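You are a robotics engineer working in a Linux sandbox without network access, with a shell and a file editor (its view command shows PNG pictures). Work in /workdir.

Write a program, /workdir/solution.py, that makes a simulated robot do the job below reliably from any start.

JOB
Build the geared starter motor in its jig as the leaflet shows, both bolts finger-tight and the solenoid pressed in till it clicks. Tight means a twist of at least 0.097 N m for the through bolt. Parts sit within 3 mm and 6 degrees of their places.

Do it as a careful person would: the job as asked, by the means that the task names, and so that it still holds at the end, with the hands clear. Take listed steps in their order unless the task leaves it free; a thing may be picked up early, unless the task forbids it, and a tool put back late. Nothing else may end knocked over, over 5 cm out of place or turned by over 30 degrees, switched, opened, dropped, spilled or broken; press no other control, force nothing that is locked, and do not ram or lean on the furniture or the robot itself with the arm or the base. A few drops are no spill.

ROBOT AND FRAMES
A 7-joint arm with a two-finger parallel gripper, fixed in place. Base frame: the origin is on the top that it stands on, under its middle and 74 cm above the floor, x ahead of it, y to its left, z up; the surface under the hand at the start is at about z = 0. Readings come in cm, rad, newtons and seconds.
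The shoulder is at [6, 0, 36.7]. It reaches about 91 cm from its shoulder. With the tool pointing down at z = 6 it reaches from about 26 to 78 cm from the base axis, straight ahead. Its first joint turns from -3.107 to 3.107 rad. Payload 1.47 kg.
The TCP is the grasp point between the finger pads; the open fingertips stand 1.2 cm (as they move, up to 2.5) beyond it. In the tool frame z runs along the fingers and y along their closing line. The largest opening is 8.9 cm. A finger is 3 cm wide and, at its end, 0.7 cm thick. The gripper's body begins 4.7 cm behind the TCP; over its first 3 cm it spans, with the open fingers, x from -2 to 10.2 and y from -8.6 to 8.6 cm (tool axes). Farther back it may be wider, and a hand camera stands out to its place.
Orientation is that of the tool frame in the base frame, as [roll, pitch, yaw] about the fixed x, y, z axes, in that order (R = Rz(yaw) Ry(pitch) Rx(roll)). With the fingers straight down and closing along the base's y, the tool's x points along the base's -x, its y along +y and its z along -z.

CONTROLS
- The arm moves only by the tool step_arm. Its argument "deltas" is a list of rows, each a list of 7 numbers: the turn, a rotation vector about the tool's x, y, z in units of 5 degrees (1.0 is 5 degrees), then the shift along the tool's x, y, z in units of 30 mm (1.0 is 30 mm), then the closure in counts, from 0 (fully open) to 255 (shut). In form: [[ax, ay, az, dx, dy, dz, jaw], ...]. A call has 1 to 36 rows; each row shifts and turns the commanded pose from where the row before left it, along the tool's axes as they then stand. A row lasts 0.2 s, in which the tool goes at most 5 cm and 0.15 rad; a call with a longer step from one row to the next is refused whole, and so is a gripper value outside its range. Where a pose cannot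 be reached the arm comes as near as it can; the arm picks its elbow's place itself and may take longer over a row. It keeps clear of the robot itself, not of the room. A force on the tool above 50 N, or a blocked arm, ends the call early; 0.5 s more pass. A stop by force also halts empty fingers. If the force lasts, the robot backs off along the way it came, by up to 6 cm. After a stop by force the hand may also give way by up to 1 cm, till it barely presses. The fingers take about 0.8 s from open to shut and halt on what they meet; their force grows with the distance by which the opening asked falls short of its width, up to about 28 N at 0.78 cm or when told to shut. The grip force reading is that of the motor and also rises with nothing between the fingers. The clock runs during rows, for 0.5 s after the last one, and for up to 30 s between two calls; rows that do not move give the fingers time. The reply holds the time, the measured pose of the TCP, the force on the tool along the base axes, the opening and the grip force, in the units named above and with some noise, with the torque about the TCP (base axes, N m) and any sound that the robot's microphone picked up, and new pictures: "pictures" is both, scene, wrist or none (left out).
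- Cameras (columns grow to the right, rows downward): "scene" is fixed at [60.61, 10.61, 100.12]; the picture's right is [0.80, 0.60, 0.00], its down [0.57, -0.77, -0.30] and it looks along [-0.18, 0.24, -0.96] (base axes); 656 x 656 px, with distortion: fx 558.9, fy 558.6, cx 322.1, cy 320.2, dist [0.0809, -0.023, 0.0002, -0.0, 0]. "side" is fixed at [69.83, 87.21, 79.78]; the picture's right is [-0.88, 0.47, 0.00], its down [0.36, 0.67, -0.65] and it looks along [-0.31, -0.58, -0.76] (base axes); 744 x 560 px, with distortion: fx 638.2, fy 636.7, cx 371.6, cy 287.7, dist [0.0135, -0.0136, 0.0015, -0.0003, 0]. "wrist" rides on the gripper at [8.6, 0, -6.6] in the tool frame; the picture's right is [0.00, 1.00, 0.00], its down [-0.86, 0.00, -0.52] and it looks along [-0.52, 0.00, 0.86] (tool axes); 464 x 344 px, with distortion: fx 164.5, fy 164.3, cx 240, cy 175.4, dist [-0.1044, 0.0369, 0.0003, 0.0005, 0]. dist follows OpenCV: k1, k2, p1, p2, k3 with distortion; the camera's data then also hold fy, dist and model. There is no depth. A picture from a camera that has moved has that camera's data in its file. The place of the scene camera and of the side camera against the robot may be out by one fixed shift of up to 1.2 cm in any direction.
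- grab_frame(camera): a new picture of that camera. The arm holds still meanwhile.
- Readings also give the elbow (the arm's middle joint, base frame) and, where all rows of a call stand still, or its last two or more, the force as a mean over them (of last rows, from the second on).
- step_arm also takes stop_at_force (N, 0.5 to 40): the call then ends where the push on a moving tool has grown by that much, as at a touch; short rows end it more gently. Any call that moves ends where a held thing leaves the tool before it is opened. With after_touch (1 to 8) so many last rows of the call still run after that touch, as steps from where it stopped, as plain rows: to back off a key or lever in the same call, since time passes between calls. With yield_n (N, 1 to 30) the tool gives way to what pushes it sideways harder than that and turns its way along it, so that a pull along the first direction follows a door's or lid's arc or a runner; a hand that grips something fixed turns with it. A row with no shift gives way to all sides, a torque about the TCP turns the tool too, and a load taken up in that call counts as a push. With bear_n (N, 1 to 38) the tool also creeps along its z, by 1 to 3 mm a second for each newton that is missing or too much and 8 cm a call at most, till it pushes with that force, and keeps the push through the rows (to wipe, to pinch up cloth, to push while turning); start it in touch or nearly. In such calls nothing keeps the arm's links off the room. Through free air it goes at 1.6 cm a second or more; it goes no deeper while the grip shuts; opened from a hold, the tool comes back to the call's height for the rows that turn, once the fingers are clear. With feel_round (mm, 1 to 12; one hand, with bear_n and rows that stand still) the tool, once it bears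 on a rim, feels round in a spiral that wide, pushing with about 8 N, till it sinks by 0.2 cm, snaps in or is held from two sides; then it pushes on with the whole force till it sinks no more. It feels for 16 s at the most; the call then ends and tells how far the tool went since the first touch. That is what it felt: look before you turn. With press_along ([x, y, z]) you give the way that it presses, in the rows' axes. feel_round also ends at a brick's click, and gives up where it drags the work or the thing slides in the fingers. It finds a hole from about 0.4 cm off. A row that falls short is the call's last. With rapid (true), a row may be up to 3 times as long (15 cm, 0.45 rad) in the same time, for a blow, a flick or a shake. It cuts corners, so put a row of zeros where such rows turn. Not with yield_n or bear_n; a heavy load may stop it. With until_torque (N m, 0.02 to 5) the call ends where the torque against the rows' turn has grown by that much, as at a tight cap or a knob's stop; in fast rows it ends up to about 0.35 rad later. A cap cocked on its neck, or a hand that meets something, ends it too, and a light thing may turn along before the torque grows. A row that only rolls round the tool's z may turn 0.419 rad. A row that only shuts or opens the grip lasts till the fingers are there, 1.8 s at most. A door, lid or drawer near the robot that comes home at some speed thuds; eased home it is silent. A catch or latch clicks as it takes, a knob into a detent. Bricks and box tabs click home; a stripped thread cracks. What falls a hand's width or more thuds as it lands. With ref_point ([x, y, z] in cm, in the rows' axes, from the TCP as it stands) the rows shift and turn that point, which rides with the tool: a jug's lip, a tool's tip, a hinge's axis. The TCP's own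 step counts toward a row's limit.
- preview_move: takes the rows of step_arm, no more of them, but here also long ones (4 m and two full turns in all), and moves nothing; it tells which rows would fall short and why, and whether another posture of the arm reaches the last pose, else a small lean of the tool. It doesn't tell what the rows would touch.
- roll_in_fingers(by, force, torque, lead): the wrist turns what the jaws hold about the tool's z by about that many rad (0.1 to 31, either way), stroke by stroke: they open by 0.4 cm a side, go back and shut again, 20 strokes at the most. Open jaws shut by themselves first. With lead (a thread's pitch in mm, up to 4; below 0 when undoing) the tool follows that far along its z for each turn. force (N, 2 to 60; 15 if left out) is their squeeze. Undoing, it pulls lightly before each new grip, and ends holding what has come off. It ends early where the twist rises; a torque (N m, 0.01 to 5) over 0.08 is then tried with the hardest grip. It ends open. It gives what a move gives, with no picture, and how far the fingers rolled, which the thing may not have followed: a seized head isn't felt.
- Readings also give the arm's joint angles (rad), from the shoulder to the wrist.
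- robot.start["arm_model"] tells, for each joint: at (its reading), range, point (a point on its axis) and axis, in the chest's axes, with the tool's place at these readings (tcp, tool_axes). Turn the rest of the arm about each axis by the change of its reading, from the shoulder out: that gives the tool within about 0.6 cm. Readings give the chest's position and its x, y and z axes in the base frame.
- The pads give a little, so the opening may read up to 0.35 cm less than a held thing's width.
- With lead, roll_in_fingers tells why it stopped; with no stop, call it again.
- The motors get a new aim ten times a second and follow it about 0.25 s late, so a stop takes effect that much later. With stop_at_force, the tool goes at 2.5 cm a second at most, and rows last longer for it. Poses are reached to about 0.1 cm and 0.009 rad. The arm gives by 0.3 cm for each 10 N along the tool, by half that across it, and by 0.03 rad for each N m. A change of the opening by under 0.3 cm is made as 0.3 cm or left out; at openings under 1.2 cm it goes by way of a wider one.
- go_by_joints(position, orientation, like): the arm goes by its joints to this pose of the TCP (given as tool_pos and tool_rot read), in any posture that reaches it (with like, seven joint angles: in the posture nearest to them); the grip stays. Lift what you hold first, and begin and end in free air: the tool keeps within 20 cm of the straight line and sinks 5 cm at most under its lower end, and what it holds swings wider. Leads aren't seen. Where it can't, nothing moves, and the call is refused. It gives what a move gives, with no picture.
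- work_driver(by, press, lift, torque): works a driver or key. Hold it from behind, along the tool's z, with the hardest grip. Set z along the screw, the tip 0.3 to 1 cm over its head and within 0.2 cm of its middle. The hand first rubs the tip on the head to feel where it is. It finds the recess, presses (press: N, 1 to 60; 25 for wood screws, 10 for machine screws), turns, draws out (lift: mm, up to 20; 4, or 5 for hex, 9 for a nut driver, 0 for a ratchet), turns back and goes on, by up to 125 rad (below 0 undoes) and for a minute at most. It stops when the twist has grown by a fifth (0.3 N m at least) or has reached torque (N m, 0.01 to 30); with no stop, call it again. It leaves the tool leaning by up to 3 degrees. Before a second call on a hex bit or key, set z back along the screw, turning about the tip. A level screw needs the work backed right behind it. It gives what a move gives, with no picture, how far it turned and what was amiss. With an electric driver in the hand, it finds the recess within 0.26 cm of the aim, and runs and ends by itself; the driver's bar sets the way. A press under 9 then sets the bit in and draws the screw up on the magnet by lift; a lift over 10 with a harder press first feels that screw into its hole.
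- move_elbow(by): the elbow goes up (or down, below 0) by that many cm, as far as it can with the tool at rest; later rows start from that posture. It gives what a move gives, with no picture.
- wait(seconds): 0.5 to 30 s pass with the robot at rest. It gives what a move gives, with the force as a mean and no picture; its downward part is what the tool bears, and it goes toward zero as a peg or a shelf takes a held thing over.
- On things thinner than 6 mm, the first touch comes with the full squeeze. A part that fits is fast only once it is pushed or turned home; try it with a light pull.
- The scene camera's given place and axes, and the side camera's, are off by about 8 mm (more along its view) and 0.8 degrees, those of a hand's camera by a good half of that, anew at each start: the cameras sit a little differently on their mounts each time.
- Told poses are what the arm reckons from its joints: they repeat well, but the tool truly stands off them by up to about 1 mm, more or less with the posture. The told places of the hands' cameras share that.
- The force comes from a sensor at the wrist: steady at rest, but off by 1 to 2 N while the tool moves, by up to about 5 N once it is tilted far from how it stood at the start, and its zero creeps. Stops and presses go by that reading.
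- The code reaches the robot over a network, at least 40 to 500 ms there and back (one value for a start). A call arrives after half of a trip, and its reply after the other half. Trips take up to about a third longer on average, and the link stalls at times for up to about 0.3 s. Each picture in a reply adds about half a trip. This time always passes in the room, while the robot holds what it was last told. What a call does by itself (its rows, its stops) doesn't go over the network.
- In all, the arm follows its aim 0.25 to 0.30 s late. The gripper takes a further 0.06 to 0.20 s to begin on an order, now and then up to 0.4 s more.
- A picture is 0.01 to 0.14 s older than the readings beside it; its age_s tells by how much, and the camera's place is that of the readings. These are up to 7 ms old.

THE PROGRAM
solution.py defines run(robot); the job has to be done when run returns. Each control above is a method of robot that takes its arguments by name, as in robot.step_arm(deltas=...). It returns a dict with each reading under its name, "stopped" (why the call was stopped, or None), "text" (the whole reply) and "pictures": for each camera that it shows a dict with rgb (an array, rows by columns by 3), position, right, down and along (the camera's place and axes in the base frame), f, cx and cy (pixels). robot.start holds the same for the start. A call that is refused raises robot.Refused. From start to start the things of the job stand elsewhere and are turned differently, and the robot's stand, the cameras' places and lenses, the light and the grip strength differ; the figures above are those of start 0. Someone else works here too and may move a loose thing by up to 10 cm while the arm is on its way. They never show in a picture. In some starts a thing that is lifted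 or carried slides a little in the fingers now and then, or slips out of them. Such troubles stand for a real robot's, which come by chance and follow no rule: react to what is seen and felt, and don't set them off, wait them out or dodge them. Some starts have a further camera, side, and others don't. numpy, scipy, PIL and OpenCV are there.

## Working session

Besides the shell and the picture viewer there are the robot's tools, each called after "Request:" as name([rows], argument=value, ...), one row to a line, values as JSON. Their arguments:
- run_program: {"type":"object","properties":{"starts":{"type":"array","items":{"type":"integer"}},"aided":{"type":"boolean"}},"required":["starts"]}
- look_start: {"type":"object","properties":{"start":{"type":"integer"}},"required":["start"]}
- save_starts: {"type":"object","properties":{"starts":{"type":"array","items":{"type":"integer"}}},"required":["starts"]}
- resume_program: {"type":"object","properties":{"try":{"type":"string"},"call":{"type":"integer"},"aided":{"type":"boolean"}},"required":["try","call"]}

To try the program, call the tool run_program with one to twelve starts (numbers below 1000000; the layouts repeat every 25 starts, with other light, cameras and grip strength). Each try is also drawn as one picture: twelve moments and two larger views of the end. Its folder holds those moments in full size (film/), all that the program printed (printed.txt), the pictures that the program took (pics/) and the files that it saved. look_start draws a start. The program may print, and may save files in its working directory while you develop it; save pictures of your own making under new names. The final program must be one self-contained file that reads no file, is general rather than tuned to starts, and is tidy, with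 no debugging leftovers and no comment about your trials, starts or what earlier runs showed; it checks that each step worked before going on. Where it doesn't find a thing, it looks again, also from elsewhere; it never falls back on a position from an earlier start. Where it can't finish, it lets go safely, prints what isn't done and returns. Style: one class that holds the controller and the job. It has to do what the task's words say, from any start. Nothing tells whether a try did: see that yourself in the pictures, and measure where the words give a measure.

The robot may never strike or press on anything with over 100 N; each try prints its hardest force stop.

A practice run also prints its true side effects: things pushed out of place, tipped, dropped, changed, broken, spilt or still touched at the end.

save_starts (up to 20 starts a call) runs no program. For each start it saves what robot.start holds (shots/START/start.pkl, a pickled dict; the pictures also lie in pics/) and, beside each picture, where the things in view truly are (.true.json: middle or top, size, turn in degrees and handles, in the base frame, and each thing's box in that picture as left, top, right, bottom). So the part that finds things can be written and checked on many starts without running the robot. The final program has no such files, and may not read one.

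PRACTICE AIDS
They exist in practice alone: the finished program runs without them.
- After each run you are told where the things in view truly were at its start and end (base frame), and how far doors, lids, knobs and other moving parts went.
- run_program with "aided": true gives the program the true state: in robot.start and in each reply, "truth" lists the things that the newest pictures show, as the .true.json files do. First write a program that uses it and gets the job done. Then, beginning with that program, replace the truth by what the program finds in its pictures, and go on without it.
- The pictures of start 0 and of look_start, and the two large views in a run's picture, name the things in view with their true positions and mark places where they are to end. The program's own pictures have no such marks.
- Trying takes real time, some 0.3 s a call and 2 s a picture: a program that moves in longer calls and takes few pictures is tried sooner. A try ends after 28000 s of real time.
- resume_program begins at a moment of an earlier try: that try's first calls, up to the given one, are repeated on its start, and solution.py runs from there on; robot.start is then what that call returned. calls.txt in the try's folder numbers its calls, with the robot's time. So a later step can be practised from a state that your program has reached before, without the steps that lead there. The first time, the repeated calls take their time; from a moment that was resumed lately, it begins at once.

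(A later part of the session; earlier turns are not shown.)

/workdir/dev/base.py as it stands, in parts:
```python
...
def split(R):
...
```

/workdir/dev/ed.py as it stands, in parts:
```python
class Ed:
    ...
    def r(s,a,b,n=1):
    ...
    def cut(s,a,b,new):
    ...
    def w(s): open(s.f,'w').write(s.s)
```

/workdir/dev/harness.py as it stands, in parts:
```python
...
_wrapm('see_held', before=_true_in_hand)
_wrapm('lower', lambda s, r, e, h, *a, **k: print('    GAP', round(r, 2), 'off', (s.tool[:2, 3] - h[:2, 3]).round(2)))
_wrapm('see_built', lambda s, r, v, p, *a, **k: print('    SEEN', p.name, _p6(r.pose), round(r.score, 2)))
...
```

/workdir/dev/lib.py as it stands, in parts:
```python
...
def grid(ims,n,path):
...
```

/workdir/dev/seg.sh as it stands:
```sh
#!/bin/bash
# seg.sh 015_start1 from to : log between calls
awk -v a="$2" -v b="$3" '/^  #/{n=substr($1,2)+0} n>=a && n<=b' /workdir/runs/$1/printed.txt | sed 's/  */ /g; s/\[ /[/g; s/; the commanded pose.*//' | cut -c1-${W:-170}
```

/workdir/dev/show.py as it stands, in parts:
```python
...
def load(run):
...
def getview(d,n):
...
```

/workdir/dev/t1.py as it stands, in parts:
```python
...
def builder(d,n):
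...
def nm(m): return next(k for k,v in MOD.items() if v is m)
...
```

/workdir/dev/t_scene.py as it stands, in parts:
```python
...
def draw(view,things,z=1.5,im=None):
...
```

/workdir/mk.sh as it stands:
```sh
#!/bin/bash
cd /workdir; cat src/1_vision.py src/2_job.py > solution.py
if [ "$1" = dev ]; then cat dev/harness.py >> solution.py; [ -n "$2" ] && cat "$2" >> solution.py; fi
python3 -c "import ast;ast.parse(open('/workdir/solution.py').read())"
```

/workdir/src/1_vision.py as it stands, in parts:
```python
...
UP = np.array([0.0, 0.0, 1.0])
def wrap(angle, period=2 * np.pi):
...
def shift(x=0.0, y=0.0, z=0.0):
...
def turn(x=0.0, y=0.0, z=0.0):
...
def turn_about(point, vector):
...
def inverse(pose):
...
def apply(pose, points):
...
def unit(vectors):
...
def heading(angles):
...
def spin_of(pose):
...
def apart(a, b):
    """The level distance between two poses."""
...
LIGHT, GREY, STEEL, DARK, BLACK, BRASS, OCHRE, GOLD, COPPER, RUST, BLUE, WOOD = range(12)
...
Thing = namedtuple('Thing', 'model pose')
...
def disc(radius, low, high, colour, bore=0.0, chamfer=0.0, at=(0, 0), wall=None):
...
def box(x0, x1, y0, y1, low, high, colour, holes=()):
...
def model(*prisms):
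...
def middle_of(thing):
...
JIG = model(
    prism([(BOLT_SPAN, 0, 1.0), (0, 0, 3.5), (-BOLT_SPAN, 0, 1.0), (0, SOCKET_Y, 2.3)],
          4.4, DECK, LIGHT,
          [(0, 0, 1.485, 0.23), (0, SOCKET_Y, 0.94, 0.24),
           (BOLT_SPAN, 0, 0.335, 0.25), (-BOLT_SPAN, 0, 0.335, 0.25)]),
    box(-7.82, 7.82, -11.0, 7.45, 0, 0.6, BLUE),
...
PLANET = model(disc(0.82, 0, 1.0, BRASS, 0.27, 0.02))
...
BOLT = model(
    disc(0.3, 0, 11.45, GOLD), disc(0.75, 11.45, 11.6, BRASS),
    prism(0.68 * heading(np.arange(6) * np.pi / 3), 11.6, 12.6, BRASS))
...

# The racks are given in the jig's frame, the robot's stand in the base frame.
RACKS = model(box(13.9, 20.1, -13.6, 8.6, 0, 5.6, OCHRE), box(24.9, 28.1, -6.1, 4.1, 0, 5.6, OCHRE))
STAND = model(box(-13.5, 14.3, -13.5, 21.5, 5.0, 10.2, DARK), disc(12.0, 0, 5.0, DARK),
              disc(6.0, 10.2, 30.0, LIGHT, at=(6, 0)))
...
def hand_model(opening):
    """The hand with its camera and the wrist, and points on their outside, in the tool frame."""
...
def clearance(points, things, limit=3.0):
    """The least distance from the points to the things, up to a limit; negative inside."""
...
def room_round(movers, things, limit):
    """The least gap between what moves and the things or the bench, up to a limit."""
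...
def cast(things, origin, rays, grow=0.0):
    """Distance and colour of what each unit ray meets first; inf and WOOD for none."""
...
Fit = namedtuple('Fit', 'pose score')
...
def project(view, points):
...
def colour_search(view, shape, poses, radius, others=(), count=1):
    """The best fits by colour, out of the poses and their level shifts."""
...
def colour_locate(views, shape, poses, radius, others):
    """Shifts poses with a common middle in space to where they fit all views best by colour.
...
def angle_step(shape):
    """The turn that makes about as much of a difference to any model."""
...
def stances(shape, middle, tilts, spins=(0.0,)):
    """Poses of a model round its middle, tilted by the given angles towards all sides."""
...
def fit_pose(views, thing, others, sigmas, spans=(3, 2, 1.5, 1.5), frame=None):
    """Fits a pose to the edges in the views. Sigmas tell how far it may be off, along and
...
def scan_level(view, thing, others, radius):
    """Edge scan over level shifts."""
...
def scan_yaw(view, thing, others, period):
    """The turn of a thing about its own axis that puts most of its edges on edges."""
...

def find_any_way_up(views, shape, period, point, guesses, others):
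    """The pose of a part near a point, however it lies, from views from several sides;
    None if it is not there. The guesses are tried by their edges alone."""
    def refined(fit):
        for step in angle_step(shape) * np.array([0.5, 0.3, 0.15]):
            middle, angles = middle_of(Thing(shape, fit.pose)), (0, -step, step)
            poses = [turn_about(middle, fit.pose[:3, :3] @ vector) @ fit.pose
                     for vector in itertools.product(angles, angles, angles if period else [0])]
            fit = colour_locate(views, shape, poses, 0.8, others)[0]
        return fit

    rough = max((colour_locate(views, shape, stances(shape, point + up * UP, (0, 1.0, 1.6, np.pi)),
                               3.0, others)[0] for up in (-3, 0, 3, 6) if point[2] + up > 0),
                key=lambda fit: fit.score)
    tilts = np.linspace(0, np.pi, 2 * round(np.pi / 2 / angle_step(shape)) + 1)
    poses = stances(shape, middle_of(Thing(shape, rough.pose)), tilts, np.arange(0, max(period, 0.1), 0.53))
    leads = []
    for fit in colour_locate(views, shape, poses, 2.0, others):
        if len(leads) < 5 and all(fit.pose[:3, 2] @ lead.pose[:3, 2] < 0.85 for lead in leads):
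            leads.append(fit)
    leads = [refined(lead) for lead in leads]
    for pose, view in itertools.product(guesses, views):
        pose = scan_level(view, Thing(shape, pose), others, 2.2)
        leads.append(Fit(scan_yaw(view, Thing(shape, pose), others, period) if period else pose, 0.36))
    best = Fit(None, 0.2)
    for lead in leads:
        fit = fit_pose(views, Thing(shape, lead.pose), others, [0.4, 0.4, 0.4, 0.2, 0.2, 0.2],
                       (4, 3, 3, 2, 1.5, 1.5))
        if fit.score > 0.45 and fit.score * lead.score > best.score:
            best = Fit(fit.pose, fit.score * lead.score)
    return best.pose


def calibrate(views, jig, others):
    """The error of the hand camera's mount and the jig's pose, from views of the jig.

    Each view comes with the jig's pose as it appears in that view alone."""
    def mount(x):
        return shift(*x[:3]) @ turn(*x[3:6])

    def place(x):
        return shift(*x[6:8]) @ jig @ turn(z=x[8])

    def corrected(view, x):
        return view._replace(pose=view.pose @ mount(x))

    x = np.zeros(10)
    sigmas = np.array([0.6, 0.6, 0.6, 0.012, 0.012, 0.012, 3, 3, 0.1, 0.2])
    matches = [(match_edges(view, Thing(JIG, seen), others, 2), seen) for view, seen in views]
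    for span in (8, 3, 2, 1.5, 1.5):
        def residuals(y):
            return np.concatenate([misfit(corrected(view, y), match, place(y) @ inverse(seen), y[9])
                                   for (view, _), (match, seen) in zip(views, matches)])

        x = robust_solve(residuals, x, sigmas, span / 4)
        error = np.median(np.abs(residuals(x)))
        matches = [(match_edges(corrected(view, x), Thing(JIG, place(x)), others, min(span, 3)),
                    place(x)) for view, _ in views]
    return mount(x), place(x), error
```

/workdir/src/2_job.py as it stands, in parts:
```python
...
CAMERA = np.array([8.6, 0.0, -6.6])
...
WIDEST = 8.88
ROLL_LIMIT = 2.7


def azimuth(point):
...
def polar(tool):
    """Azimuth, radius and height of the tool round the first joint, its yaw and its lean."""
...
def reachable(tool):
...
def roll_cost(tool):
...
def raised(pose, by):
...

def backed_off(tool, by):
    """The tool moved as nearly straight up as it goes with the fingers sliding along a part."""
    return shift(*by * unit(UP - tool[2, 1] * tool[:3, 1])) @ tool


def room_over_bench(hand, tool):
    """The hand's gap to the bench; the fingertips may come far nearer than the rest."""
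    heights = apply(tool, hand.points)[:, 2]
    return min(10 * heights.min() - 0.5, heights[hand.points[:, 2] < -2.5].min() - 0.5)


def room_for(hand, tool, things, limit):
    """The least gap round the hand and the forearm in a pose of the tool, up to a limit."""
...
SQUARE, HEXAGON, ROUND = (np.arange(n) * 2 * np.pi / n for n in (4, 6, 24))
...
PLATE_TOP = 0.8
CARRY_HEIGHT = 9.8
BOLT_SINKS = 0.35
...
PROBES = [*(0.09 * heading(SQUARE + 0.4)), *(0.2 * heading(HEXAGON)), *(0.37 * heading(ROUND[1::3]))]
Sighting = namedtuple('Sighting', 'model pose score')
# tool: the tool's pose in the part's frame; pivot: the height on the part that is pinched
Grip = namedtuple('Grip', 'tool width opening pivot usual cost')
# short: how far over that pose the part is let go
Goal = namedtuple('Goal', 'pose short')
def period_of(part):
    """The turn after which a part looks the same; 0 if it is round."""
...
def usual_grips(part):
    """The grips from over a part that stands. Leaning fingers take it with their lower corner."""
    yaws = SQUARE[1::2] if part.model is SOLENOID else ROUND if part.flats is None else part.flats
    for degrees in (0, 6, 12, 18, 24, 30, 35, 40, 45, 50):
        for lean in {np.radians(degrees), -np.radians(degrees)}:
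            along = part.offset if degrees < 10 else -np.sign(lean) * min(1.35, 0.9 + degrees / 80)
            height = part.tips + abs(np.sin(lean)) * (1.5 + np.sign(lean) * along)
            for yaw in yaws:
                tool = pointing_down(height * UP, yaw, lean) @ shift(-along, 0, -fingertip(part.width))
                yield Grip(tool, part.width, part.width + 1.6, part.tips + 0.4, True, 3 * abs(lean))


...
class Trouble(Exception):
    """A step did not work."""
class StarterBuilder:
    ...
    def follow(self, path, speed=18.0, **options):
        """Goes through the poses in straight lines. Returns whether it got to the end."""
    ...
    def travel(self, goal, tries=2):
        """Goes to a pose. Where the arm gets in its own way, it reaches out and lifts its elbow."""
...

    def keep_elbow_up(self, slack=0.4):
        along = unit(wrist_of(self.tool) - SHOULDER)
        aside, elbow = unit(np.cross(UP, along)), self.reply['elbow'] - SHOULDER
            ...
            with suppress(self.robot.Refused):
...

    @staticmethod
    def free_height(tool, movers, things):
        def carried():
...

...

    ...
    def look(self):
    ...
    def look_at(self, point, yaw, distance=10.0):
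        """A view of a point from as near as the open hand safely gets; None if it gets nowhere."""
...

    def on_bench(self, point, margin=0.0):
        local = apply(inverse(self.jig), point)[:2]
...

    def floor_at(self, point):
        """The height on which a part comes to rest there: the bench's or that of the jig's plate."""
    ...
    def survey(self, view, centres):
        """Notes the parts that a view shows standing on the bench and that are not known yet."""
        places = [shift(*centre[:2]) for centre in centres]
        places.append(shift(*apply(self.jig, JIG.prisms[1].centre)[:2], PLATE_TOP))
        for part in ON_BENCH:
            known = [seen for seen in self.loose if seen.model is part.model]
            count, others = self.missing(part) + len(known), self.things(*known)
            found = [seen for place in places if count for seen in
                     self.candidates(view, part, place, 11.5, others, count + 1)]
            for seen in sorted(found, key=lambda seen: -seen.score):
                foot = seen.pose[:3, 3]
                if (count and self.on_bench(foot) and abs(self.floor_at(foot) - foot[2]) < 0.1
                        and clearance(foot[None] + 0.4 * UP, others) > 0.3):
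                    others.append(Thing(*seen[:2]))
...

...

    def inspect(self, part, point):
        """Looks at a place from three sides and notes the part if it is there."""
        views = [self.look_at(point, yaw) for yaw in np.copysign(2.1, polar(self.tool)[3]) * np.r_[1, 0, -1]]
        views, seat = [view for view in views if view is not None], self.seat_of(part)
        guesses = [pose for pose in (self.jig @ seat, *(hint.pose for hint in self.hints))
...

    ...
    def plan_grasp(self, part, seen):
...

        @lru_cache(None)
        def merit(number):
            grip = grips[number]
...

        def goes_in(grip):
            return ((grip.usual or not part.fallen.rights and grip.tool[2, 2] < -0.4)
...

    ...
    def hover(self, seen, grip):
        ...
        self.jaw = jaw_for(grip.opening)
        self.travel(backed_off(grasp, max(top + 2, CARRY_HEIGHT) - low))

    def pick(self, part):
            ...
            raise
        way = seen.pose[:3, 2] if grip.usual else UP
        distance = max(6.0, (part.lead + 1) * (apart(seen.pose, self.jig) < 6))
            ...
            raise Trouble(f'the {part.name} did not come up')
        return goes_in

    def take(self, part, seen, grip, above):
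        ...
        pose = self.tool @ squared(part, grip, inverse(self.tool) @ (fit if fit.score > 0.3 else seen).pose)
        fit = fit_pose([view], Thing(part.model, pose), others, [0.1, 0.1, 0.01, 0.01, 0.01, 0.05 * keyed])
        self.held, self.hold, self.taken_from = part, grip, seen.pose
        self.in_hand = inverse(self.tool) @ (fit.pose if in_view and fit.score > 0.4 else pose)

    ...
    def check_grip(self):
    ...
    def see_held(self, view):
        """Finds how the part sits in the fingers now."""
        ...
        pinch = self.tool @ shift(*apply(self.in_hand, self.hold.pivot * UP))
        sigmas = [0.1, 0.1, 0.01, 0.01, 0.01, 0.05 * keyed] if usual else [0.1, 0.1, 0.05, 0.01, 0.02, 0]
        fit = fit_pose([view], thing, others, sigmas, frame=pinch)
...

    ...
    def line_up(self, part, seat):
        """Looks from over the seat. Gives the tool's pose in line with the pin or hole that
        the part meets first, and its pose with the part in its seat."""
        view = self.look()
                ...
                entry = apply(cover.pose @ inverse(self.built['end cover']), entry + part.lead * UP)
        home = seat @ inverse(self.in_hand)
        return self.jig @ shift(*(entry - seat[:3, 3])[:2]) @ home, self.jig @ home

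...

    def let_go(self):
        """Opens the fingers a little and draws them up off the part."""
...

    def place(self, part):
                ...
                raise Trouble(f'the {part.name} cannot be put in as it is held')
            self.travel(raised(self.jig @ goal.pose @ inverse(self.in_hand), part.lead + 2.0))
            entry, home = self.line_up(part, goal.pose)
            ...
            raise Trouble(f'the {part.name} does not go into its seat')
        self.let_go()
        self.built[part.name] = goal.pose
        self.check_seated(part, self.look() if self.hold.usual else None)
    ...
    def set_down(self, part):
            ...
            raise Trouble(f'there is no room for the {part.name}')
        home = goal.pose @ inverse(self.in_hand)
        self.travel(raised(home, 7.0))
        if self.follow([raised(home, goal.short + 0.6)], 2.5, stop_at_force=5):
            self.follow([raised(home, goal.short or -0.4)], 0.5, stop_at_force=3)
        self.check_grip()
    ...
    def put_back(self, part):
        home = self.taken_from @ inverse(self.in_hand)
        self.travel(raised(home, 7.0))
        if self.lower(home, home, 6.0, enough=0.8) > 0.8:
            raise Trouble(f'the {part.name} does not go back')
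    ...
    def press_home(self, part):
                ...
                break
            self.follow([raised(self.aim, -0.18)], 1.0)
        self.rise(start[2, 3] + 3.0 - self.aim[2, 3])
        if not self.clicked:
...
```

```bash
cd /workdir; cat > dev/slips.py <<'E'
import re,glob,numpy as np
for d in sorted(glob.glob('/workdir/runs/0[12]*')):
    o=[];t0=None;drop=0
    for l in open(d+'/printed.txt'):
        if m:=re.match(r'== (pick|screw|press_home) (.*) after',l): part=m[2] if m[1]=='pick' else None;t0=None;drop=0
        if 'DROPPING' in l: drop=1
        m=re.match(r' *#(\d+) t([\d.]+) .* p \[(.*?)\] .* w ([\d.]+) ([\d.]+)',l)
        if not m: continue
        p=np.array(eval(m[3]))
        if t0 is None and float(m[5])>15: t0,p0=float(m[2]),p
        if 'left the tool' in l and t0 and part and not drop: o.append(f'{part[:8]} {float(m[2])-t0:.0f}s {np.linalg.norm((p-p0)[:2]):.0f}cm')
    if o and '020' not in d: print(d[14:],*o,sep=' | ')
E
python3 dev/slips.py; dev/seg.sh 022_start0 329 335 | cut -c1-150;  dev/seg.sh 022_start22 162 171 | cut -c1-150
```

```text
015_start1 | planet g 5s 8cm
017_start1 | drive sh 3s 0cm
017_start2 | planet g 7s 14cm | planet g 7s 4cm
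017_start8 | planet g 5s 5cm | brush pl 3s 0cm | through  3s 0cm
019_start1 | gear shi 5s 19cm | armature 5s 14cm
019_start11 | brush pl 6s 12cm | end cove 3s 0cm
019_start12 | planet g 5s 12cm
019_start16 | planet g 3s 0cm
019_start8 | planet g 6s 22cm | through  5s 11cm
021_start4 | gear shi 4s 0cm
021_start6 | armature 0s 0cm
021_start9 | drive sh 3s 0cm
022_start0 | field ca 3s 0cm | through  4s 0cm | solenoid 3s 0cm
 #329 t779.6 step delt=6 p [42.87, 18.71, 13.88] F [-0.1, -0.1, -5.0] Tz -0.01 w 6.11 27.9 e 65
== place field casing after call 329
 #330 t783.0 step delt=13 p [24.92, 34.06, 26.83] F [0.0, -0.1, -5.2] Tz 0.0 w 6.11 28.2 e 66
 #331 t783.8 step delt=1 pict=wrist p [24.96, 34.05, 26.83] F [0.2, 0.1, -5.3] Tz 0.0 w 6.11 27.8 e 66
 fit field casing 0.88 [24.95 34.03 18.88 0.25 0.04 44.97] d [0.04 0.06 -0.01] truth [25.0, 34.0, 23.1] foot 18.9 yaw -74.0 tilt 0
 fit field casing 0.89 [24.94 34.02 18.86 0.23 0.04 44.97] d [0.03 0.05 -0.02] truth [25.0, 34.0, 23.1] foot 18.9 yaw -74.0 tilt 0
 in hand [-0.06 -0. -7.95 0.13 0.09 -15.13]
 fit jig 0.91 [24.97 34.06 0.03 0. 0. 89.93] d [-0.02 0.01 0.02] 
 #332 t785.4 step delt=2 p [24.97, 34.01, 25.39] F [-0.4, 0.0, -5.1] Tz 0.0 w 6.11 28.4 e 66
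 #333 t793.2 step delt=36 stop=8 p [24.98, 34.06, 17.85] F [-0.3, -0.1, -4.8] Tz 0.01 w 6.11 28.1 e 66
 #334 t797.6 step delt=20 stop=8 p [25.02, 34.09, 14.43] F [-0.3, 0.3, -5.0] Tz 0.0 w 6.11 27.4 e 65 stopped in row 19
 #335 t798.6 step delt=2 p [25.04, 34.17, 14.7] F [-0.6, 0.2, -5.0] Tz -0.01 w 6.11 27.9 e 65
 #162 t374.7 step delt=1 pict=wrist p [54.72, -5.75, 3.93] F [0.4, -0.1, -0.1] Tz 0.0 w 3.84 0.0 e 57
 fit gear shield 0.65 [54.79 -5.69 0.81 0. 0. -0.17] d [0.03 0.02 0.01] truth [54.7, -5.7, 1.5] foot 0.8 yaw -92.0 tilt 0
 fit gear shield 0.84 [54.76 -5.7 0.78 0. 0. -0.17] d [-0. 0.01 -0.02] truth [54.7, -5.7, 1.5] foot 0.8 yaw -92.0 tilt 0
 #163 t376.4 step delt=2 p [54.72, -5.75, 3.93] F [0.4, -0.1, -0.1] Tz 0.0 w 2.11 28.0 e 57
 #164 t377.3 step delt=1 pict=wrist p [54.72, -5.75, 3.93] F [0.5, 0.0, -0.2] Tz 0.01 w 2.11 27.8 e 57
 fit gear shield 0.69 [54.74 -5.76 0.78 0.02 0.19 -0.17] d [0.01 0.01 0. ] truth [54.7, -5.8, 1.5] foot 0.8 yaw -91.0 tilt 0
 #165 t379.5 step delt=7 p [54.7, -5.74, 9.96] F [0.3, -0.2, -0.9] Tz 0.0 w 2.11 27.9 e 61
== place gear shield after call 165
 #166 t381.6 step delt=6 p [46.68, -4.27, 13.67] F [0.7, 0.0, -0.7] Tz -0.01 w 2.11 27.4 e 65
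 #167 t382.5 step delt=1 pict=wrist p [46.69, -4.28, 13.61] F [0.5, 0.0, -0.8] Tz 0.0 w 2.11 27.5 e 65
 fit gear shield 0.67 [46.68 -4.31 10.46 -0.18 0.1 15.13] d [-0.05 -0.03 0. ] truth [46.7, -4.3, 11.2] foot 10.5 yaw -76.0 tilt 0
 fit gear shield 0.71 [46.77 -4.3 10.56 -0.14 -0.4 15.13] d [0.02 -0.01 0.02] truth [46.7, -4.3, 11.2] foot 10.5 yaw -76.0 tilt 0
 in hand [-0.02 -0.01 -3.15 0.14 0.21 15.13]
 fit jig 0.94 [46.74 -4.28 0.03 0. 0. 135.08] d [0.01 -0.02 0.02] 
 #168 t383.9 step delt=2 p [46.71, -4.26, 12.23] F [0.3, 0.2, -1.0] Tz 0.0 w 2.11 27.8 e 64
 #169 t386.3 step delt=9 stop=8 p [46.8, -4.29, 11.26] F [-0.2, -0.1, 1.0] Tz -0.01 w 2.11 28.0 e 64 stopped in row 9
 GAP -0.02 off [0.05 -0.04]
 #170 t387.6 step delt=2 p [46.8, -4.29, 11.25] F [0.4, 0.0, 0.0] Tz 0.01 w 2.96 0.0 e 64
 #171 t389.1 step delt=4 p [46.79, -4.28, 14.02] F [0.5, 0.4, -0.2] Tz 0.0 w 2.96 0.1 e 65
```

```bash
cd /workdir; cat > dev/yaws.py <<'E'
import re,glob,numpy as np,sys
R={}
for d in sorted(sum((glob.glob(f'/workdir/runs/{p}*') for p in sys.argv[1:]),[])):
    L=open(d+'/printed.txt').read().split('\n')
    for i,l in enumerate(L):
        if m:=re.match(r'== place (drive shaft|end cover|solenoid|brush plate)',l):
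            per={'d':120,'e':180,'s':180,'b':90}[m[1][0]]
            def err(x):
                k=re.match(r' *fit '+m[1]+r' (\S+) \[(.*?)\].*yaw (\S+) tilt (\d+)',x)
                return k and int(k[4])<5 and [(float(k[2].split()[-1])-float(k[3])+per/2)%per-per/2]
            a=[e[0] for x in L[i-9:i] if (e:=err(x))][-2:];b=[e[0] for x in L[i:i+8] if (e:=err(x))][:1]
            if len(a+b)==3: R.setdefault(m[1],[]).append(a+b)
for k,v in R.items(): v=np.array(v);print(k,len(v),np.sqrt((v**2).mean(0)).round(2),abs(v).max(0).round(1))
E
python3 dev/yaws.py 019 021 022
```

```text
drive shaft 21 [0.43 0.68 0.64] [0.9 1.4 1.6]
brush plate 18 [0.35 0.39 0.2 ] [0.6 0.6 0.4]
end cover 17 [0.4  0.45 0.62] [0.6 0.8 1.5]
solenoid 12 [0.58 1.16 1.06] [1.1 2.2 2.2]
```

```bash
cd /workdir/dev; cat > x.py <<'E'
from t1 import *
C=[]
for dd in sorted(glob.glob('/workdir/runs/02[12]*')):
    run=dd.split('/')[-1];d=load(run)
    for n,p in d['pics'].items():
        J=p['state']['jig']
        if J is None or not p['wrist'] or n<25: continue
        e=apply(inverse(J),p['pose'][:3,3]);dv=unit(apply(J,(0,0,2))-p['pose'][:3,3])@p['pose'][:3,:3]
        if dv[2]>.8 and dv[1]<0.05 and 11<np.hypot(*e[:2])<24: C.append((e[2]/np.hypot(*e[:2]),run,n,np.degrees(np.arctan2(e[1],e[0]))))
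C.sort();ims=[];got=[]
PED=model(*[box(a*2.6-.7,a*2.6+.7,-1,1,.6,4.4,BLUE) for a in ()],box(-3,3,-3,3,.6,4.4,BLUE))
for s,run,n,az in C:
    if all(abs(wrap(az-g,360))>35 for g in got) and len(got)<4:
        got.append(az);d=load(run);v=getview(d,n);J=d['pics'][n]['state']['jig'];v=v._replace(image=255*(v.image/255)**.55)
        u=project(v,apply(J,(0,-1,2.5))).astype(int);im=draw(v,[Thing(PED,J)],3)
        im=cv2.copyMakeBorder(im,300,300,300,300,0)[u[1]*3+140:u[1]*3+460,u[0]*3+50:u[0]*3+550];ims.append(lab(np.ascontiguousarray(im),f'{run}#{n} az{az:.0f}'))
grid(ims,2,'a.png')
E
python3 x.py
```

```text
(no output)
```

View /workdir/dev/a.png

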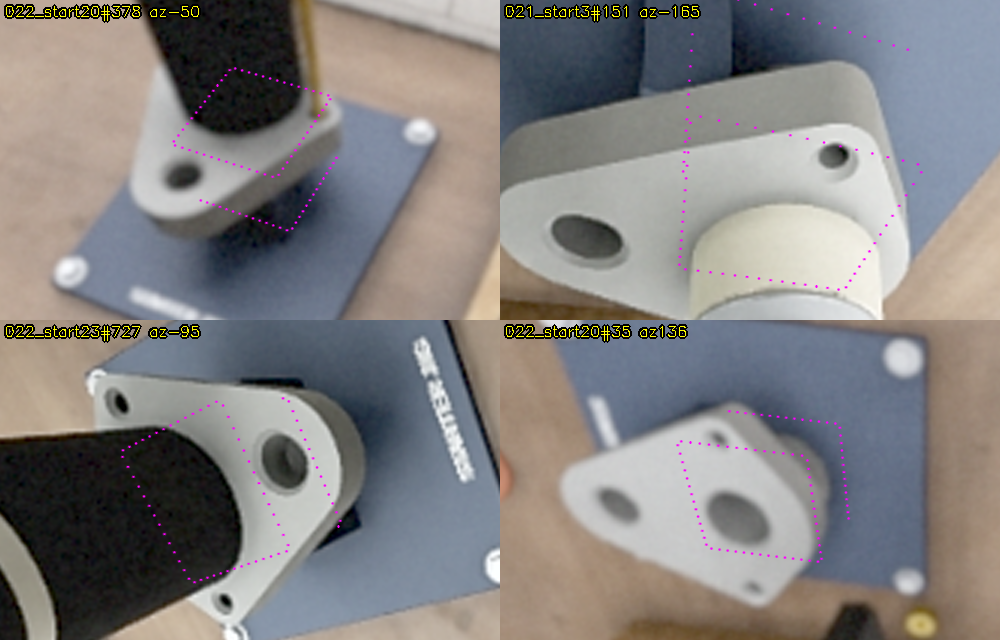

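```bash
cd /workdir/dev; sed -i 's/^PED=.*/PED=model(disc(2.6,.6,4.4,GREY),box(-2.6,2.6,-4.3,-2.6,.6,4.4,BLUE))/; s/im=draw(v,\[Thing(PED,J)\],3)/im=draw(v,[],3);[cv2.circle(im,tuple(int(x) for x in q*3+1),1,(255,0,255),-1) for q in project(v,apply(J,PED.points[PED.points[:,2]<1]))]/' x.py; python3 x.py
```

```text
(no output)
```

View /workdir/dev/a.png

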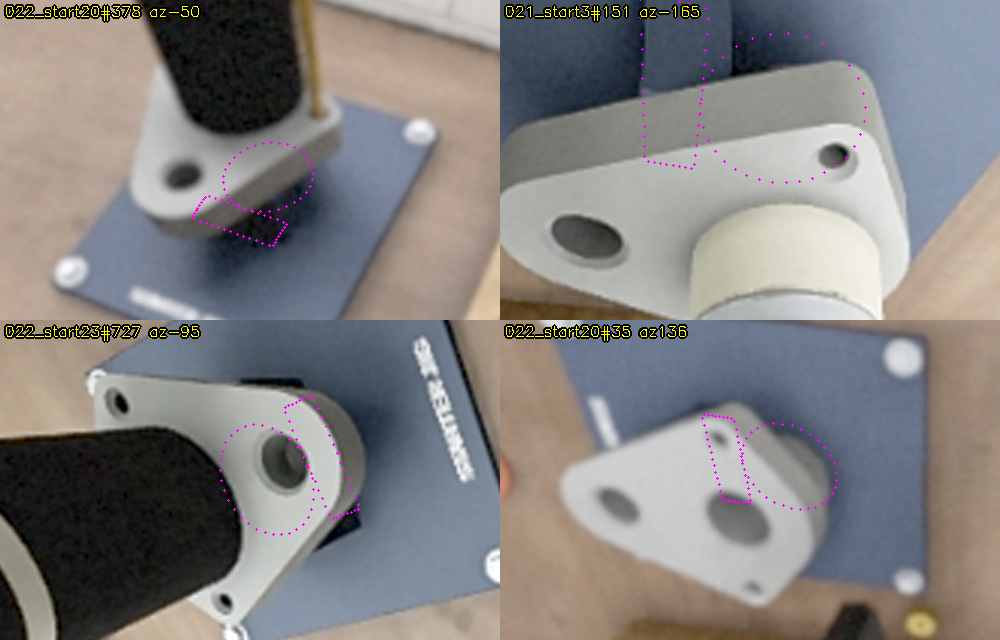

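```bash
cd /workdir && PYTHONPATH=dev python3 - <<'E'
from ed import Ed
v=Ed('src/1_vision.py')
v.r('''# The racks are given in the jig's frame, the robot's stand in the base frame.
RACKS = model(box(13.9, 20.1, -13.6, 8.6, 0, 5.6, OCHRE), box(24.9, 28.1, -6.1, 4.1, 0, 5.6, OCHRE))
''','''# The racks and the deck's props are given in the jig's frame, the robot's stand in the base frame.
RACKS = model(box(13.9, 20.1, -13.6, 8.6, 0, 5.6, OCHRE), box(24.9, 28.1, -6.1, 4.1, 0, 5.6, OCHRE),
              disc(2.4, 0.6, 4.2, GREY, 1.7), box(-3.0, 3.0, -4.3, -2.0, 0.6, 4.2, BLUE))
''')
v.cut('def find_any_way_up(','def calibrate(','''def find_any_way_up(views, shape, period, point, guesses, others):
    """The pose of a part near a point, however it lies, from views from several sides;
    None if it is not there. The guesses are tried by their edges alone."""
    def refined(fit):
        for step in angle_step(shape) * np.array([0.5, 0.3, 0.15]):
            middle, angles = middle_of(Thing(shape, fit.pose)), (0, -step, step)
            poses = [turn_about(middle, fit.pose[:3, :3] @ vector) @ fit.pose
                     for vector in itertools.product(angles, angles, angles if period else [0])]
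            fit = colour_locate(views, shape, poses, 0.8, others)[0]
        return fit

    def likeliest(tilts, count):
        poses = stances(shape, centre, tilts, np.arange(0, max(period, 0.1), 0.53))
        fits = []
        for fit in colour_locate(views, shape, poses, 2.0, others):
            if all(fit.pose[:3, 2] @ other.pose[:3, 2] < 0.85 for other in fits):
                fits.append(fit)
        return fits[:count]

    rough = max((colour_locate(views, shape, stances(shape, point + up * UP, (0, 1.0, 1.6, np.pi)),
                               3.0, others)[0] for up in (-3, 0, 3, 6) if point[2] + up > -1),
                key=lambda fit: fit.score)
    centre = middle_of(Thing(shape, rough.pose))
    tilts = np.linspace(0, np.pi, 2 * round(np.pi / 2 / angle_step(shape)) + 1)
    leads = [(refined(lead), True) for lead in likeliest(tilts, 5)]
    if shape is PLANET:
        # It is too small to show its tilt well, so flat and on edge are tried as they are.
        leads += [(lead, False) for tilt in (0, np.pi / 2) for lead in likeliest([tilt], 8)]
    for pose, view in itertools.product(guesses, views):
        pose = scan_level(view, Thing(shape, pose), others, 2.2)
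        pose = scan_yaw(view, Thing(shape, pose), others, period) if period else pose
        leads.append((Fit(pose, 0.36), True))
    best = Fit(None, 0.0)
    for lead, may_tilt in leads:
        sigmas = [0.4, 0.4, 0.4, 0.2 * may_tilt, 0.2 * may_tilt, 0.2]
        fit = fit_pose(views, Thing(shape, lead.pose), others, sigmas, (4, 3, 3, 2, 1.5, 1.5))
        score = fit.score ** 2 * lead.score * (1.0 if may_tilt else 1.5)
        above_bench = apply(fit.pose, shape.points)[:, 2].min() > -0.4
        if fit.score > 0.45 and fit.score * lead.score > 0.2 and above_bench and score > best.score:
            best = Fit(fit.pose, score)
    return best.pose


''')
v.w()
e=Ed('src/2_job.py')
e.cut('def backed_off(','def room_over_bench','''def ways_out(tool):
    """The directions in which the fingers slide off a part: nearly straight up, or lengthwise."""
    return [unit(UP - tool[2, 1] * tool[:3, 1]), -tool[:3, 2]]


''')
e.r('''# tool: the tool's pose in the part's frame; pivot: the height on the part that is pinched
Grip = namedtuple('Grip', 'tool width opening pivot usual cost')''','''# tool: the tool's pose in the part's frame; pivot: the height on the part that is pinched
# way: the direction from which the hand comes
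Grip = namedtuple('Grip', 'tool width opening pivot usual cost way', defaults=[UP])''')
e.cut('''    @staticmethod
    def candidates(''','    def on_bench','''    def candidates(self, view, part, pose, radius, others, count):
        """Places round a pose where the view seems to show the part standing, the likeliest first."""
        period = period_of(part)
        poses = [pose @ turn(z=a) for a in np.arange(0, max(period, 0.1), 0.27)]
        found = []
        for rough in colour_search(view, part.model, poses, radius, others, count):
            if rough.score < 0.35:
                continue
            if apart(rough.pose, pose) > 3:
                rough = colour_search(view, part.model, [rough.pose], 3, others)[0]
            foot = rough.pose[:3, 3]
            floor, sight = self.floor_at(foot), foot - view.pose[:3, 3]
            near = shift(*sight * (floor - foot[2]) / sight[2]) @ rough.pose
            near = scan_level(view, Thing(part.model, near), others, 0.4)
            if period:
                near = scan_yaw(view, Thing(part.model, near), others, period)
            fit = fit_pose([view], Thing(part.model, near), others,
                           [1, 1, 0.02, 0, 0, 0.3 * bool(period)], (2.5, 1.5, 1.5))
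            if fit.score > (0.62 if view.hand else 0.5) and fit.score * rough.score > 0.3:
                found.append(Sighting(part.model, raised(fit.pose, floor - fit.pose[2, 3]),
                                      fit.score * rough.score + bool(view.hand)))
        return sorted(found, key=lambda seen: -seen.score)

''')
e.r('''        places = [shift(*centre[:2]) for centre in centres]
        places.append(shift(*apply(self.jig, JIG.prisms[1].centre)[:2], PLATE_TOP))
''','')
e.r('''            found = [seen for place in places if count for seen in
                     self.candidates(view, part, place, 11.5, others, count + 1)]''','''            found = [seen for centre in centres if count for seen in
                     self.candidates(view, part, shift(*centre[:2]), 11.5, others, count + 1)]''')
e.r('''                if (count and self.on_bench(foot) and abs(self.floor_at(foot) - foot[2]) < 0.1
                        and clearance(foot[None] + 0.4 * UP, others) > 0.3):''','''                if count and self.on_bench(foot) and clearance(foot[None] + 0.4 * UP, others) > 0.3:''')
e.r('''    def inspect(self, part, point):
        """Looks at a place from three sides and notes the part if it is there."""
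        views = [self.look_at(point, yaw) for yaw in np.copysign(2.1, polar(self.tool)[3]) * np.r_[1, 0, -1]]
''','''    def vantage(self, point):
        """The place over which the hand's camera, turned to any side, sees a point best."""
        things, targets = self.things(), point + heading(HEXAGON)

        def hidden(aside):
            eyes = point + aside + CAMERA[0] * heading(HEXAGON) + 20 * UP
            return np.linalg.norm(aside) / 40 + np.mean(
                [cast(things, eye, unit(targets - eye))[0] < np.linalg.norm(targets - eye, axis=1)
                 for eye in eyes])

        return point + min([np.zeros(3), *(10 * heading(ROUND[::2]))], key=hidden)

    def inspect(self, part, point):
        """Looks at a place from three sides and notes the part if it is there."""
        place = self.vantage(point) if point[2] < 4 else point
        views = [self.look_at(place, yaw) for yaw in np.copysign(2.1, polar(self.tool)[3]) * np.r_[1, 0, -1]]
''')
e.cut('''        @lru_cache(None)
        def merit(number):''','''        def goes_in(grip):''','''        def room_along(way, hand, tool):
            room = np.inf
            for distance in (0, 1.5, 3, 6, 9):
                pose = shift(*distance * way) @ tool
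                room = min(room, room_for(hand, pose, things, 1.5) if reachable(raised(pose, 4)) else 0)
                if room < 0.1:
                    break
            return room

        @lru_cache(None)
        def merit(number):
            grip = grips[number]
            tool, closed = seen.pose @ grip.tool, hand_model(grip.width + 0.3)
            room = room_over_bench(hand_model(grip.width), tool)
            near = things if grip.usual else things + [Thing(*seen[:2])]
            if room < 0.1 or not reachable(tool) or room_round([Thing(closed, tool)], near, 0.1) < 0.03:
                return -np.inf
            rooms = ((room_along(way, hand_model(grip.opening), tool), way) for way in ways_out(tool))
            on_way, way = next((option for option in rooms if option[0] >= 0.1), (-np.inf, UP))
            grips[number], room = grip._replace(way=way), min(room, on_way)
            eye = apply(tool, CAMERA)
            sight = apply(seen.pose, grip.pivot * UP) - eye
            hidden = cast(things, eye, unit(sight[None]), 0.7)[0][0] < np.linalg.norm(sight) - 1.5
            return (room + 4 * min(room, 0.5) - grip.cost - roll_cost(tool) - 0.8 * hidden
                    - 0.1 * abs(polar(tool)[3] - yaw_now)
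                    - sum(apart(tool, old) < 2 and np.linalg.norm(spin_of(inverse(old) @ tool)) < 0.4
                          for old in self.tried_grasps))

        def best_grip(serves):
            best, most = None, -np.inf
            for number in np.argsort([grip.cost for grip in grips]):
                if 3.5 - grips[number].cost > most and merit(number) > most and serves(grips[number]):
                    best, most = grips[number], merit(number)
            return best

''')
e.r('''    for degrees in (0, 6, 12, 18, 24, 30, 35, 40, 45, 50):''','''    for degrees in (0, 6, 12, 18, 24, 30, 35, 40, 45, 50, 56):''')
e.r("        self.travel(backed_off(grasp, max(top + 2, CARRY_HEIGHT) - low))","        self.travel(shift(*(max(top + 2, CARRY_HEIGHT) - low) * grip.way) @ grasp)")
e.cut('''        way = seen.pose[:3, 2] if grip.usual else UP''','''        return goes_in''','''        way = seen.pose[:3, 2] if grip.usual and grip.way[2] > 0.8 else grip.way
        in_jig = apart(seen.pose, self.jig) < 6
        path = [shift(*up * way) @ self.aim for up in (0.2, 0.6, 1.2, max(6.0, (part.lead + 1) * in_jig))]
        if not (self.follow(path, 2.5, stop_at_force=15) if in_jig else self.follow(path, 8.0)):
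            raise Trouble(f'the {part.name} did not come up')
''')
e.r("[0.1, 0.1, 0.01, 0.01, 0.01, 0.05 * keyed])\n","[0.1, 0.1, 0.01, 0.01, 0.01, 0.008])\n")
e.r("[0.1, 0.1, 0.01, 0.01, 0.01, 0.05 * keyed] if usual","[0.1, 0.1, 0.01, 0.01, 0.01, 0.01 * keyed] if usual")
e.r('''        """Looks from over the seat. Gives the tool's pose in line with the pin or hole that
        the part meets first, and its pose with the part in its seat."""''','''        """Looks from over the seat. Gives the seat shifted into line with the pin or hole that
        the part meets first."""''')
e.cut('''        home = seat @ inverse(self.in_hand)
        return self.jig @ shift''','''    def let_go''','''        return self.jig @ shift(*(entry - seat[:3, 3])[:2]) @ seat

    def tool_for(self, pose, up=0.0):
        """The tool's pose that has the held part so far over a pose."""
        return raised(pose, up) @ inverse(self.in_hand)

    def lower(self, entry, home, lead, end=-0.5, enough=0.15):
        """Lowers the held part till it bears. Where it is stopped before it is low enough, it
        looks whether it has slid and tries a little to each side. Returns the height left."""
        def gap():
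            return (self.tool @ self.in_hand)[2, 3] - home[2, 3]

        way = [(entry, lead + 0.4), (entry, lead - 0.55), (home, lead - 0.8), (home, end)]
        probes, lowest, aside, centre = [], np.inf, np.zeros(3), np.zeros(3)
        while True:
            self.follow([shift(*aside) @ self.tool_for(pose, up) for pose, up in way if up < gap()],
                        1.1, stop_at_force=8)
            if gap() >= enough and len(probes) % 6 == 0 and self.held.model is not BOLT:
                with suppress(Trouble):
                    self.see_held(self.look())
            self.check_grip()
            if gap() < lowest - 0.35:
                probes, lowest, centre = list(PROBES), gap(), aside
            if gap() < enough or not probes:
                return gap()
            aside = centre + probes.pop(0)
            start = self.tool_for(entry if gap() > lead - 0.55 else home, gap() + 0.3)
            self.follow([raised(self.aim, 0.3), shift(*aside) @ start], 2.0, stop_at_force=20)

''')
e.cut('''            self.travel(raised(self.jig @ goal.pose @ inverse(self.in_hand), part.lead + 2.0))''','''        self.let_go()
        self.built''','''            self.travel(self.tool_for(self.jig @ goal.pose, part.lead + 2.0))
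            entry = self.line_up(part, goal.pose)
            over = self.tool_for(entry, part.lead + 0.6)
            if apart(over, self.tool) < 0.6 and np.linalg.norm(spin_of(inverse(over) @ self.tool)) < 0.06:
                break
        self.follow([over], 4.0)
        if part.model is BOLT:
            # Once it is well into the cover it is let go in any case, as it would lift the cover.
            end, enough = max(goal.short, BOLT_SINKS), part.lead - 2.0
        else:
            end, enough = goal.short or -0.5, goal.short + 0.15
        left = self.lower(entry, self.jig @ goal.pose, part.lead, end, enough)
        if left > enough + (0.15 if self.hold.usual else 0.3):
            raise Trouble(f'the {part.name} does not go into its seat')
''')
e.r('''        home = goal.pose @ inverse(self.in_hand)
        self.travel(raised(home, 7.0))
        if self.follow([raised(home, goal.short + 0.6)], 2.5, stop_at_force=5):
            self.follow([raised(home, goal.short or -0.4)], 0.5, stop_at_force=3)''','''        self.travel(self.tool_for(goal.pose, 7.0))
        if self.follow([self.tool_for(goal.pose, goal.short + 0.6)], 2.5, stop_at_force=5):
            self.follow([self.tool_for(goal.pose, goal.short or -0.4)], 0.5, stop_at_force=3)''')
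e.r('''        home = self.taken_from @ inverse(self.in_hand)
        self.travel(raised(home, 7.0))
        if self.lower(home, home, 6.0, enough=0.8) > 0.8:''','''        self.travel(self.tool_for(self.taken_from, 7.0))
        if self.lower(self.taken_from, self.taken_from, 6.0, enough=0.8) > 0.8:''')
e.r('''            self.follow([raised(self.aim, -0.18)], 1.0)
''','''            # The arm bends outward under the load, which each step takes back.
            back = (start - self.tool)[:2, 3] + GIVE * np.array(self.reply['wrist_force'][:2])
            self.follow([shift(*np.clip(0.8 * back, -0.15, 0.15), -0.18) @ self.aim], 1.5)
''')
e.r("ROLL_LIMIT = 2.7\n","ROLL_LIMIT = 2.7\nGIVE = 0.015  # cm for each newton across the tool\n")
e.w()
Ed('dev/harness.py').r("(s.tool[:2, 3] - h[:2, 3])","((s.tool @ s.in_hand)[:2, 3] - h[:2, 3])").w()
E
grep -n "backed_off" src/*.py; ./mk.sh dev dev/x_drop2.py; cd dev; export OMP_NUM_THREADS=1 OPENBLAS_NUM_THREADS=1; time python3 t_ins.py
```

```text
92
(('021_start4', 60, 'planet gear 1'), 'none')
(('021_start4', 148, 'gear shield'), 'none')
(('021_start4', 177, 'gear shield'), 'none')
(('021_start4', 280, 'through bolt 1'), 'none')
(('021_start4', 318, 'through bolt 2'), 'none')
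(('021_start6', 98, 'planet gear 2'), 'none')
(('021_start6', 202, 'armature'), 'none')
(('021_start6', 222, 'armature'), 'none')
(('021_start6', 243, 'armature'), 'none')
(('021_start6', 265, 'armature'), 'none')
(('021_start6', 292, 'armature'), 'none')
(('021_start6', 362, 'field casing'), 'none')
(('021_start6', 388, 'field casing'), 'none')
(('021_start6', 426, 'brush plate'), 'err 3.53 tilt 180/0')
(('021_start6', 456, 'brush plate'), 'none')
(('021_start6', 565, 'through bolt 1'), 'none')
(('021_start6', 597, 'through bolt 1'), 'none')
(('021_start6', 627, 'through bolt 1'), 'none')
(('021_start6', 655, 'through bolt 1'), 'none')
(('021_start6', 751, 'through bolt 1'), 'none')
(('021_start6', 788, 'through bolt 1'), 'none')
(('021_start6', 820, 'through bolt 1'), 'none')
(('021_start9', 55, 'drive shaft'), 'none')
(('021_start9', 109, 'planet gear 1'), 'none')
(('021_start9', 145, 'planet gear 2'), 'err 0.05 tilt 17/0')
(('021_start9', 170, 'planet gear 2'), 'err 0.17 tilt 83/0')
(('021_start9', 204, 'planet gear 3'), 'err 2.40 tilt 56/0')
(('021_start9', 216, 'planet gear 3'), 'err 2.42 tilt 50/0')
(('021_start9', 227, 'planet gear 3'), 'err 3.10 tilt 90/0')
(('021_start9', 240, 'planet gear 3'), 'err 2.26 tilt 55/0')
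(('022_start0', 50, 'drive shaft'), 'none')
(('022_start0', 122, 'planet gear 2'), 'none')
(('022_start0', 150, 'planet gear 3'), 'none')
(('022_start0', 192, 'ring gear'), 'none')
(('022_start0', 225, 'gear shield'), 'none')
(('022_start0', 275, 'field casing'), 'none')
(('022_start0', 298, 'field casing'), 'none')
(('022_start0', 321, 'field casing'), 'none')
(('022_start0', 384, 'field casing'), 'none')
(('022_start0', 400, 'field casing'), 'none')
(('022_start0', 421, 'field casing'), 'none')
(('022_start0', 488, 'through bolt 1'), 'none')
(('022_start0', 523, 'through bolt 2'), 'none')
(('022_start0', 585, 'solenoid'), 'none')
(('022_start0', 604, 'solenoid'), 'none')
(('022_start0', 626, 'solenoid'), 'none')
(('022_start19', 46, 'drive shaft'), 'none')
(('022_start20', 40, 'drive shaft'), 'none')
(('022_start20', 191, 'field casing'), 'none')
(('022_start20', 216, 'field casing'), 'none')
(('022_start20', 238, 'field casing'), 'none')
(('022_start20', 321, 'end cover'), 'none')
(('022_start20', 375, 'through bolt 2'), 'none')
(('022_start21', 76, 'planet gear 2'), 'err 0.12 tilt 82/0')
(('022_start22', 107, 'ring gear'), 'none')
(('022_start22', 344, 'through bolt 1'), 'none')
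(('022_start22', 362, 'through bolt 2'), 'none')
(('022_start23', 41, 'drive shaft'), 'none')
(('022_start23', 92, 'planet gear 1'), 'none')
(('022_start23', 241, 'field casing'), 'none')
(('022_start23', 305, 'field casing'), 'none')
(('022_start23', 351, 'brush plate'), 'none')
(('022_start23', 377, 'brush plate'), 'none')
(('022_start24', 84, 'planet gear 2'), 'err 0.24 tilt 90/0')
(('022_start24', 210, 'field casing'), 'none')
(('022_start24', 305, 'through bolt 2'), 'none')
(('022_start28', 58, 'planet gear 1'), 'none')
(('022_start28', 73, 'planet gear 1'), 'none')
(('022_start28', 88, 'planet gear 1'), 'err 0.26 tilt 90/0')
(('022_start28', 103, 'planet gear 1'), 'none')
(('022_start28', 118, 'planet gear 1'), 'none')
(('022_start28', 133, 'planet gear 1'), 'none')
(('022_start28', 148, 'planet gear 1'), 'err 0.25 tilt 90/0')
real	5m44.416s
user	11m9.373s
sys	0m2.889s
```

```bash
cd /workdir/dev; export OMP_NUM_THREADS=1 OPENBLAS_NUM_THREADS=1; python3 t_ins.py 021_start6:388; python3 - <<'E'
from t1 import *
d=load('021_start6');print(sorted(k for k in d['pics'] if 370<k<=392));b=builder(d,388);print([(nm(s.model),s.pose[:3,3].round(1)) for s in b.loose],b.held,list(b.built))
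for k in sorted(k for k in d['pics'] if k<=388)[-3:]: print(d['pics'][k]['pose'][:3,3],[t['centre'] for t in d['pics'][k]['truth'] if 'casing' in t['name']])
E
sed -n 1,12p t_scene.py; sed -n 1,12p base.py
```

```text
[48.06  9.83  3.73] 0 -> [48.06  9.83  3.73] 0 0.0 0.33
[48.06  9.83  3.73] 180 -> [48.06  9.83  3.73] 180 0.0 0.32
[48.22  9.55  5.33] 60 -> [48.48  9.14  5.57] 69 0.15 0.34
[47.54 10.23  6.53] 64 -> [47.32 10.18  6.92] 69 0.11 0.33
[47.98  9.99  4.69] 79 -> [47.76  9.81  4.49] 82 0.1 0.29
(('021_start6', 388, 'field casing'), 'none')
[371, 381, 382, 384, 386, 388, 390]
[('solenoid', array([40.4, 45.9,  4.1])), ('through bolt', array([27.9, 55.5,  0. ])), ('through bolt', array([34.3, 55.5,  0. ])), ('brush plate', array([48.1, 29.6,  0. ])), ('end cover', array([39.2, -5.5,  0. ])), ('field casing', array([48. ,  9.7,  0. ]))] None ['drive shaft', 'planet gear 1', 'planet gear 2', 'planet gear 3', 'ring gear', 'gear shield', 'armature']
[41.41 15.02 20.84] [[47.9, 9.7, 4.1]]
[56.24 10.75 20.91] [[47.9, 9.7, 4.1]]
[45.15  0.14 20.85] [[47.9, 9.7, 4.1]]
import sys,time,json,glob; sys.path.insert(0,'/workdir/dev')
from lib import grid,lab,pickle
exec(open('/workdir/src/1_vision.py').read())
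np.set_printoptions(precision=2,suppress=True,linewidth=200)
def truth(i):
    T={}
    for f in glob.glob(f'/workdir/shots/{i}/pics/*.true.json'):
        for x in json.load(open(f))['things']: T[(x['name'],tuple(x['centre']))]=x
    return list(T.values())
def draw(view,things,z=1.5,im=None):
    if im is None: im=cv2.resize(view.image[:,:,::-1].astype(np.uint8),None,fx=z,fy=z,interpolation=cv2.INTER_CUBIC)
    for t in things:
import numpy as np, pickle, time
from scipy.spatial.transform import Rotation as Rot

def wrap(a): return (a + np.pi) % (2 * np.pi) - np.pi
def down(yaw, tilt=0.0):
    c, s = np.cos(yaw), np.sin(yaw)
    R = np.array([[c, s, 0], [s, -c, 0], [0, 0, -1.0]])
    return R @ Rot.from_rotvec([0, tilt, 0]).as_matrix()
def split(R):
    z = R[:, 2]; ax = np.cross([0, 0, -1.0], z); n = np.linalg.norm(ax)
    lean = ax / n * np.arctan2(n, -z[2]) if n > 1e-9 else np.zeros(3)
    x = Rot.from_rotvec(-lean).apply(R[:, 0])
```

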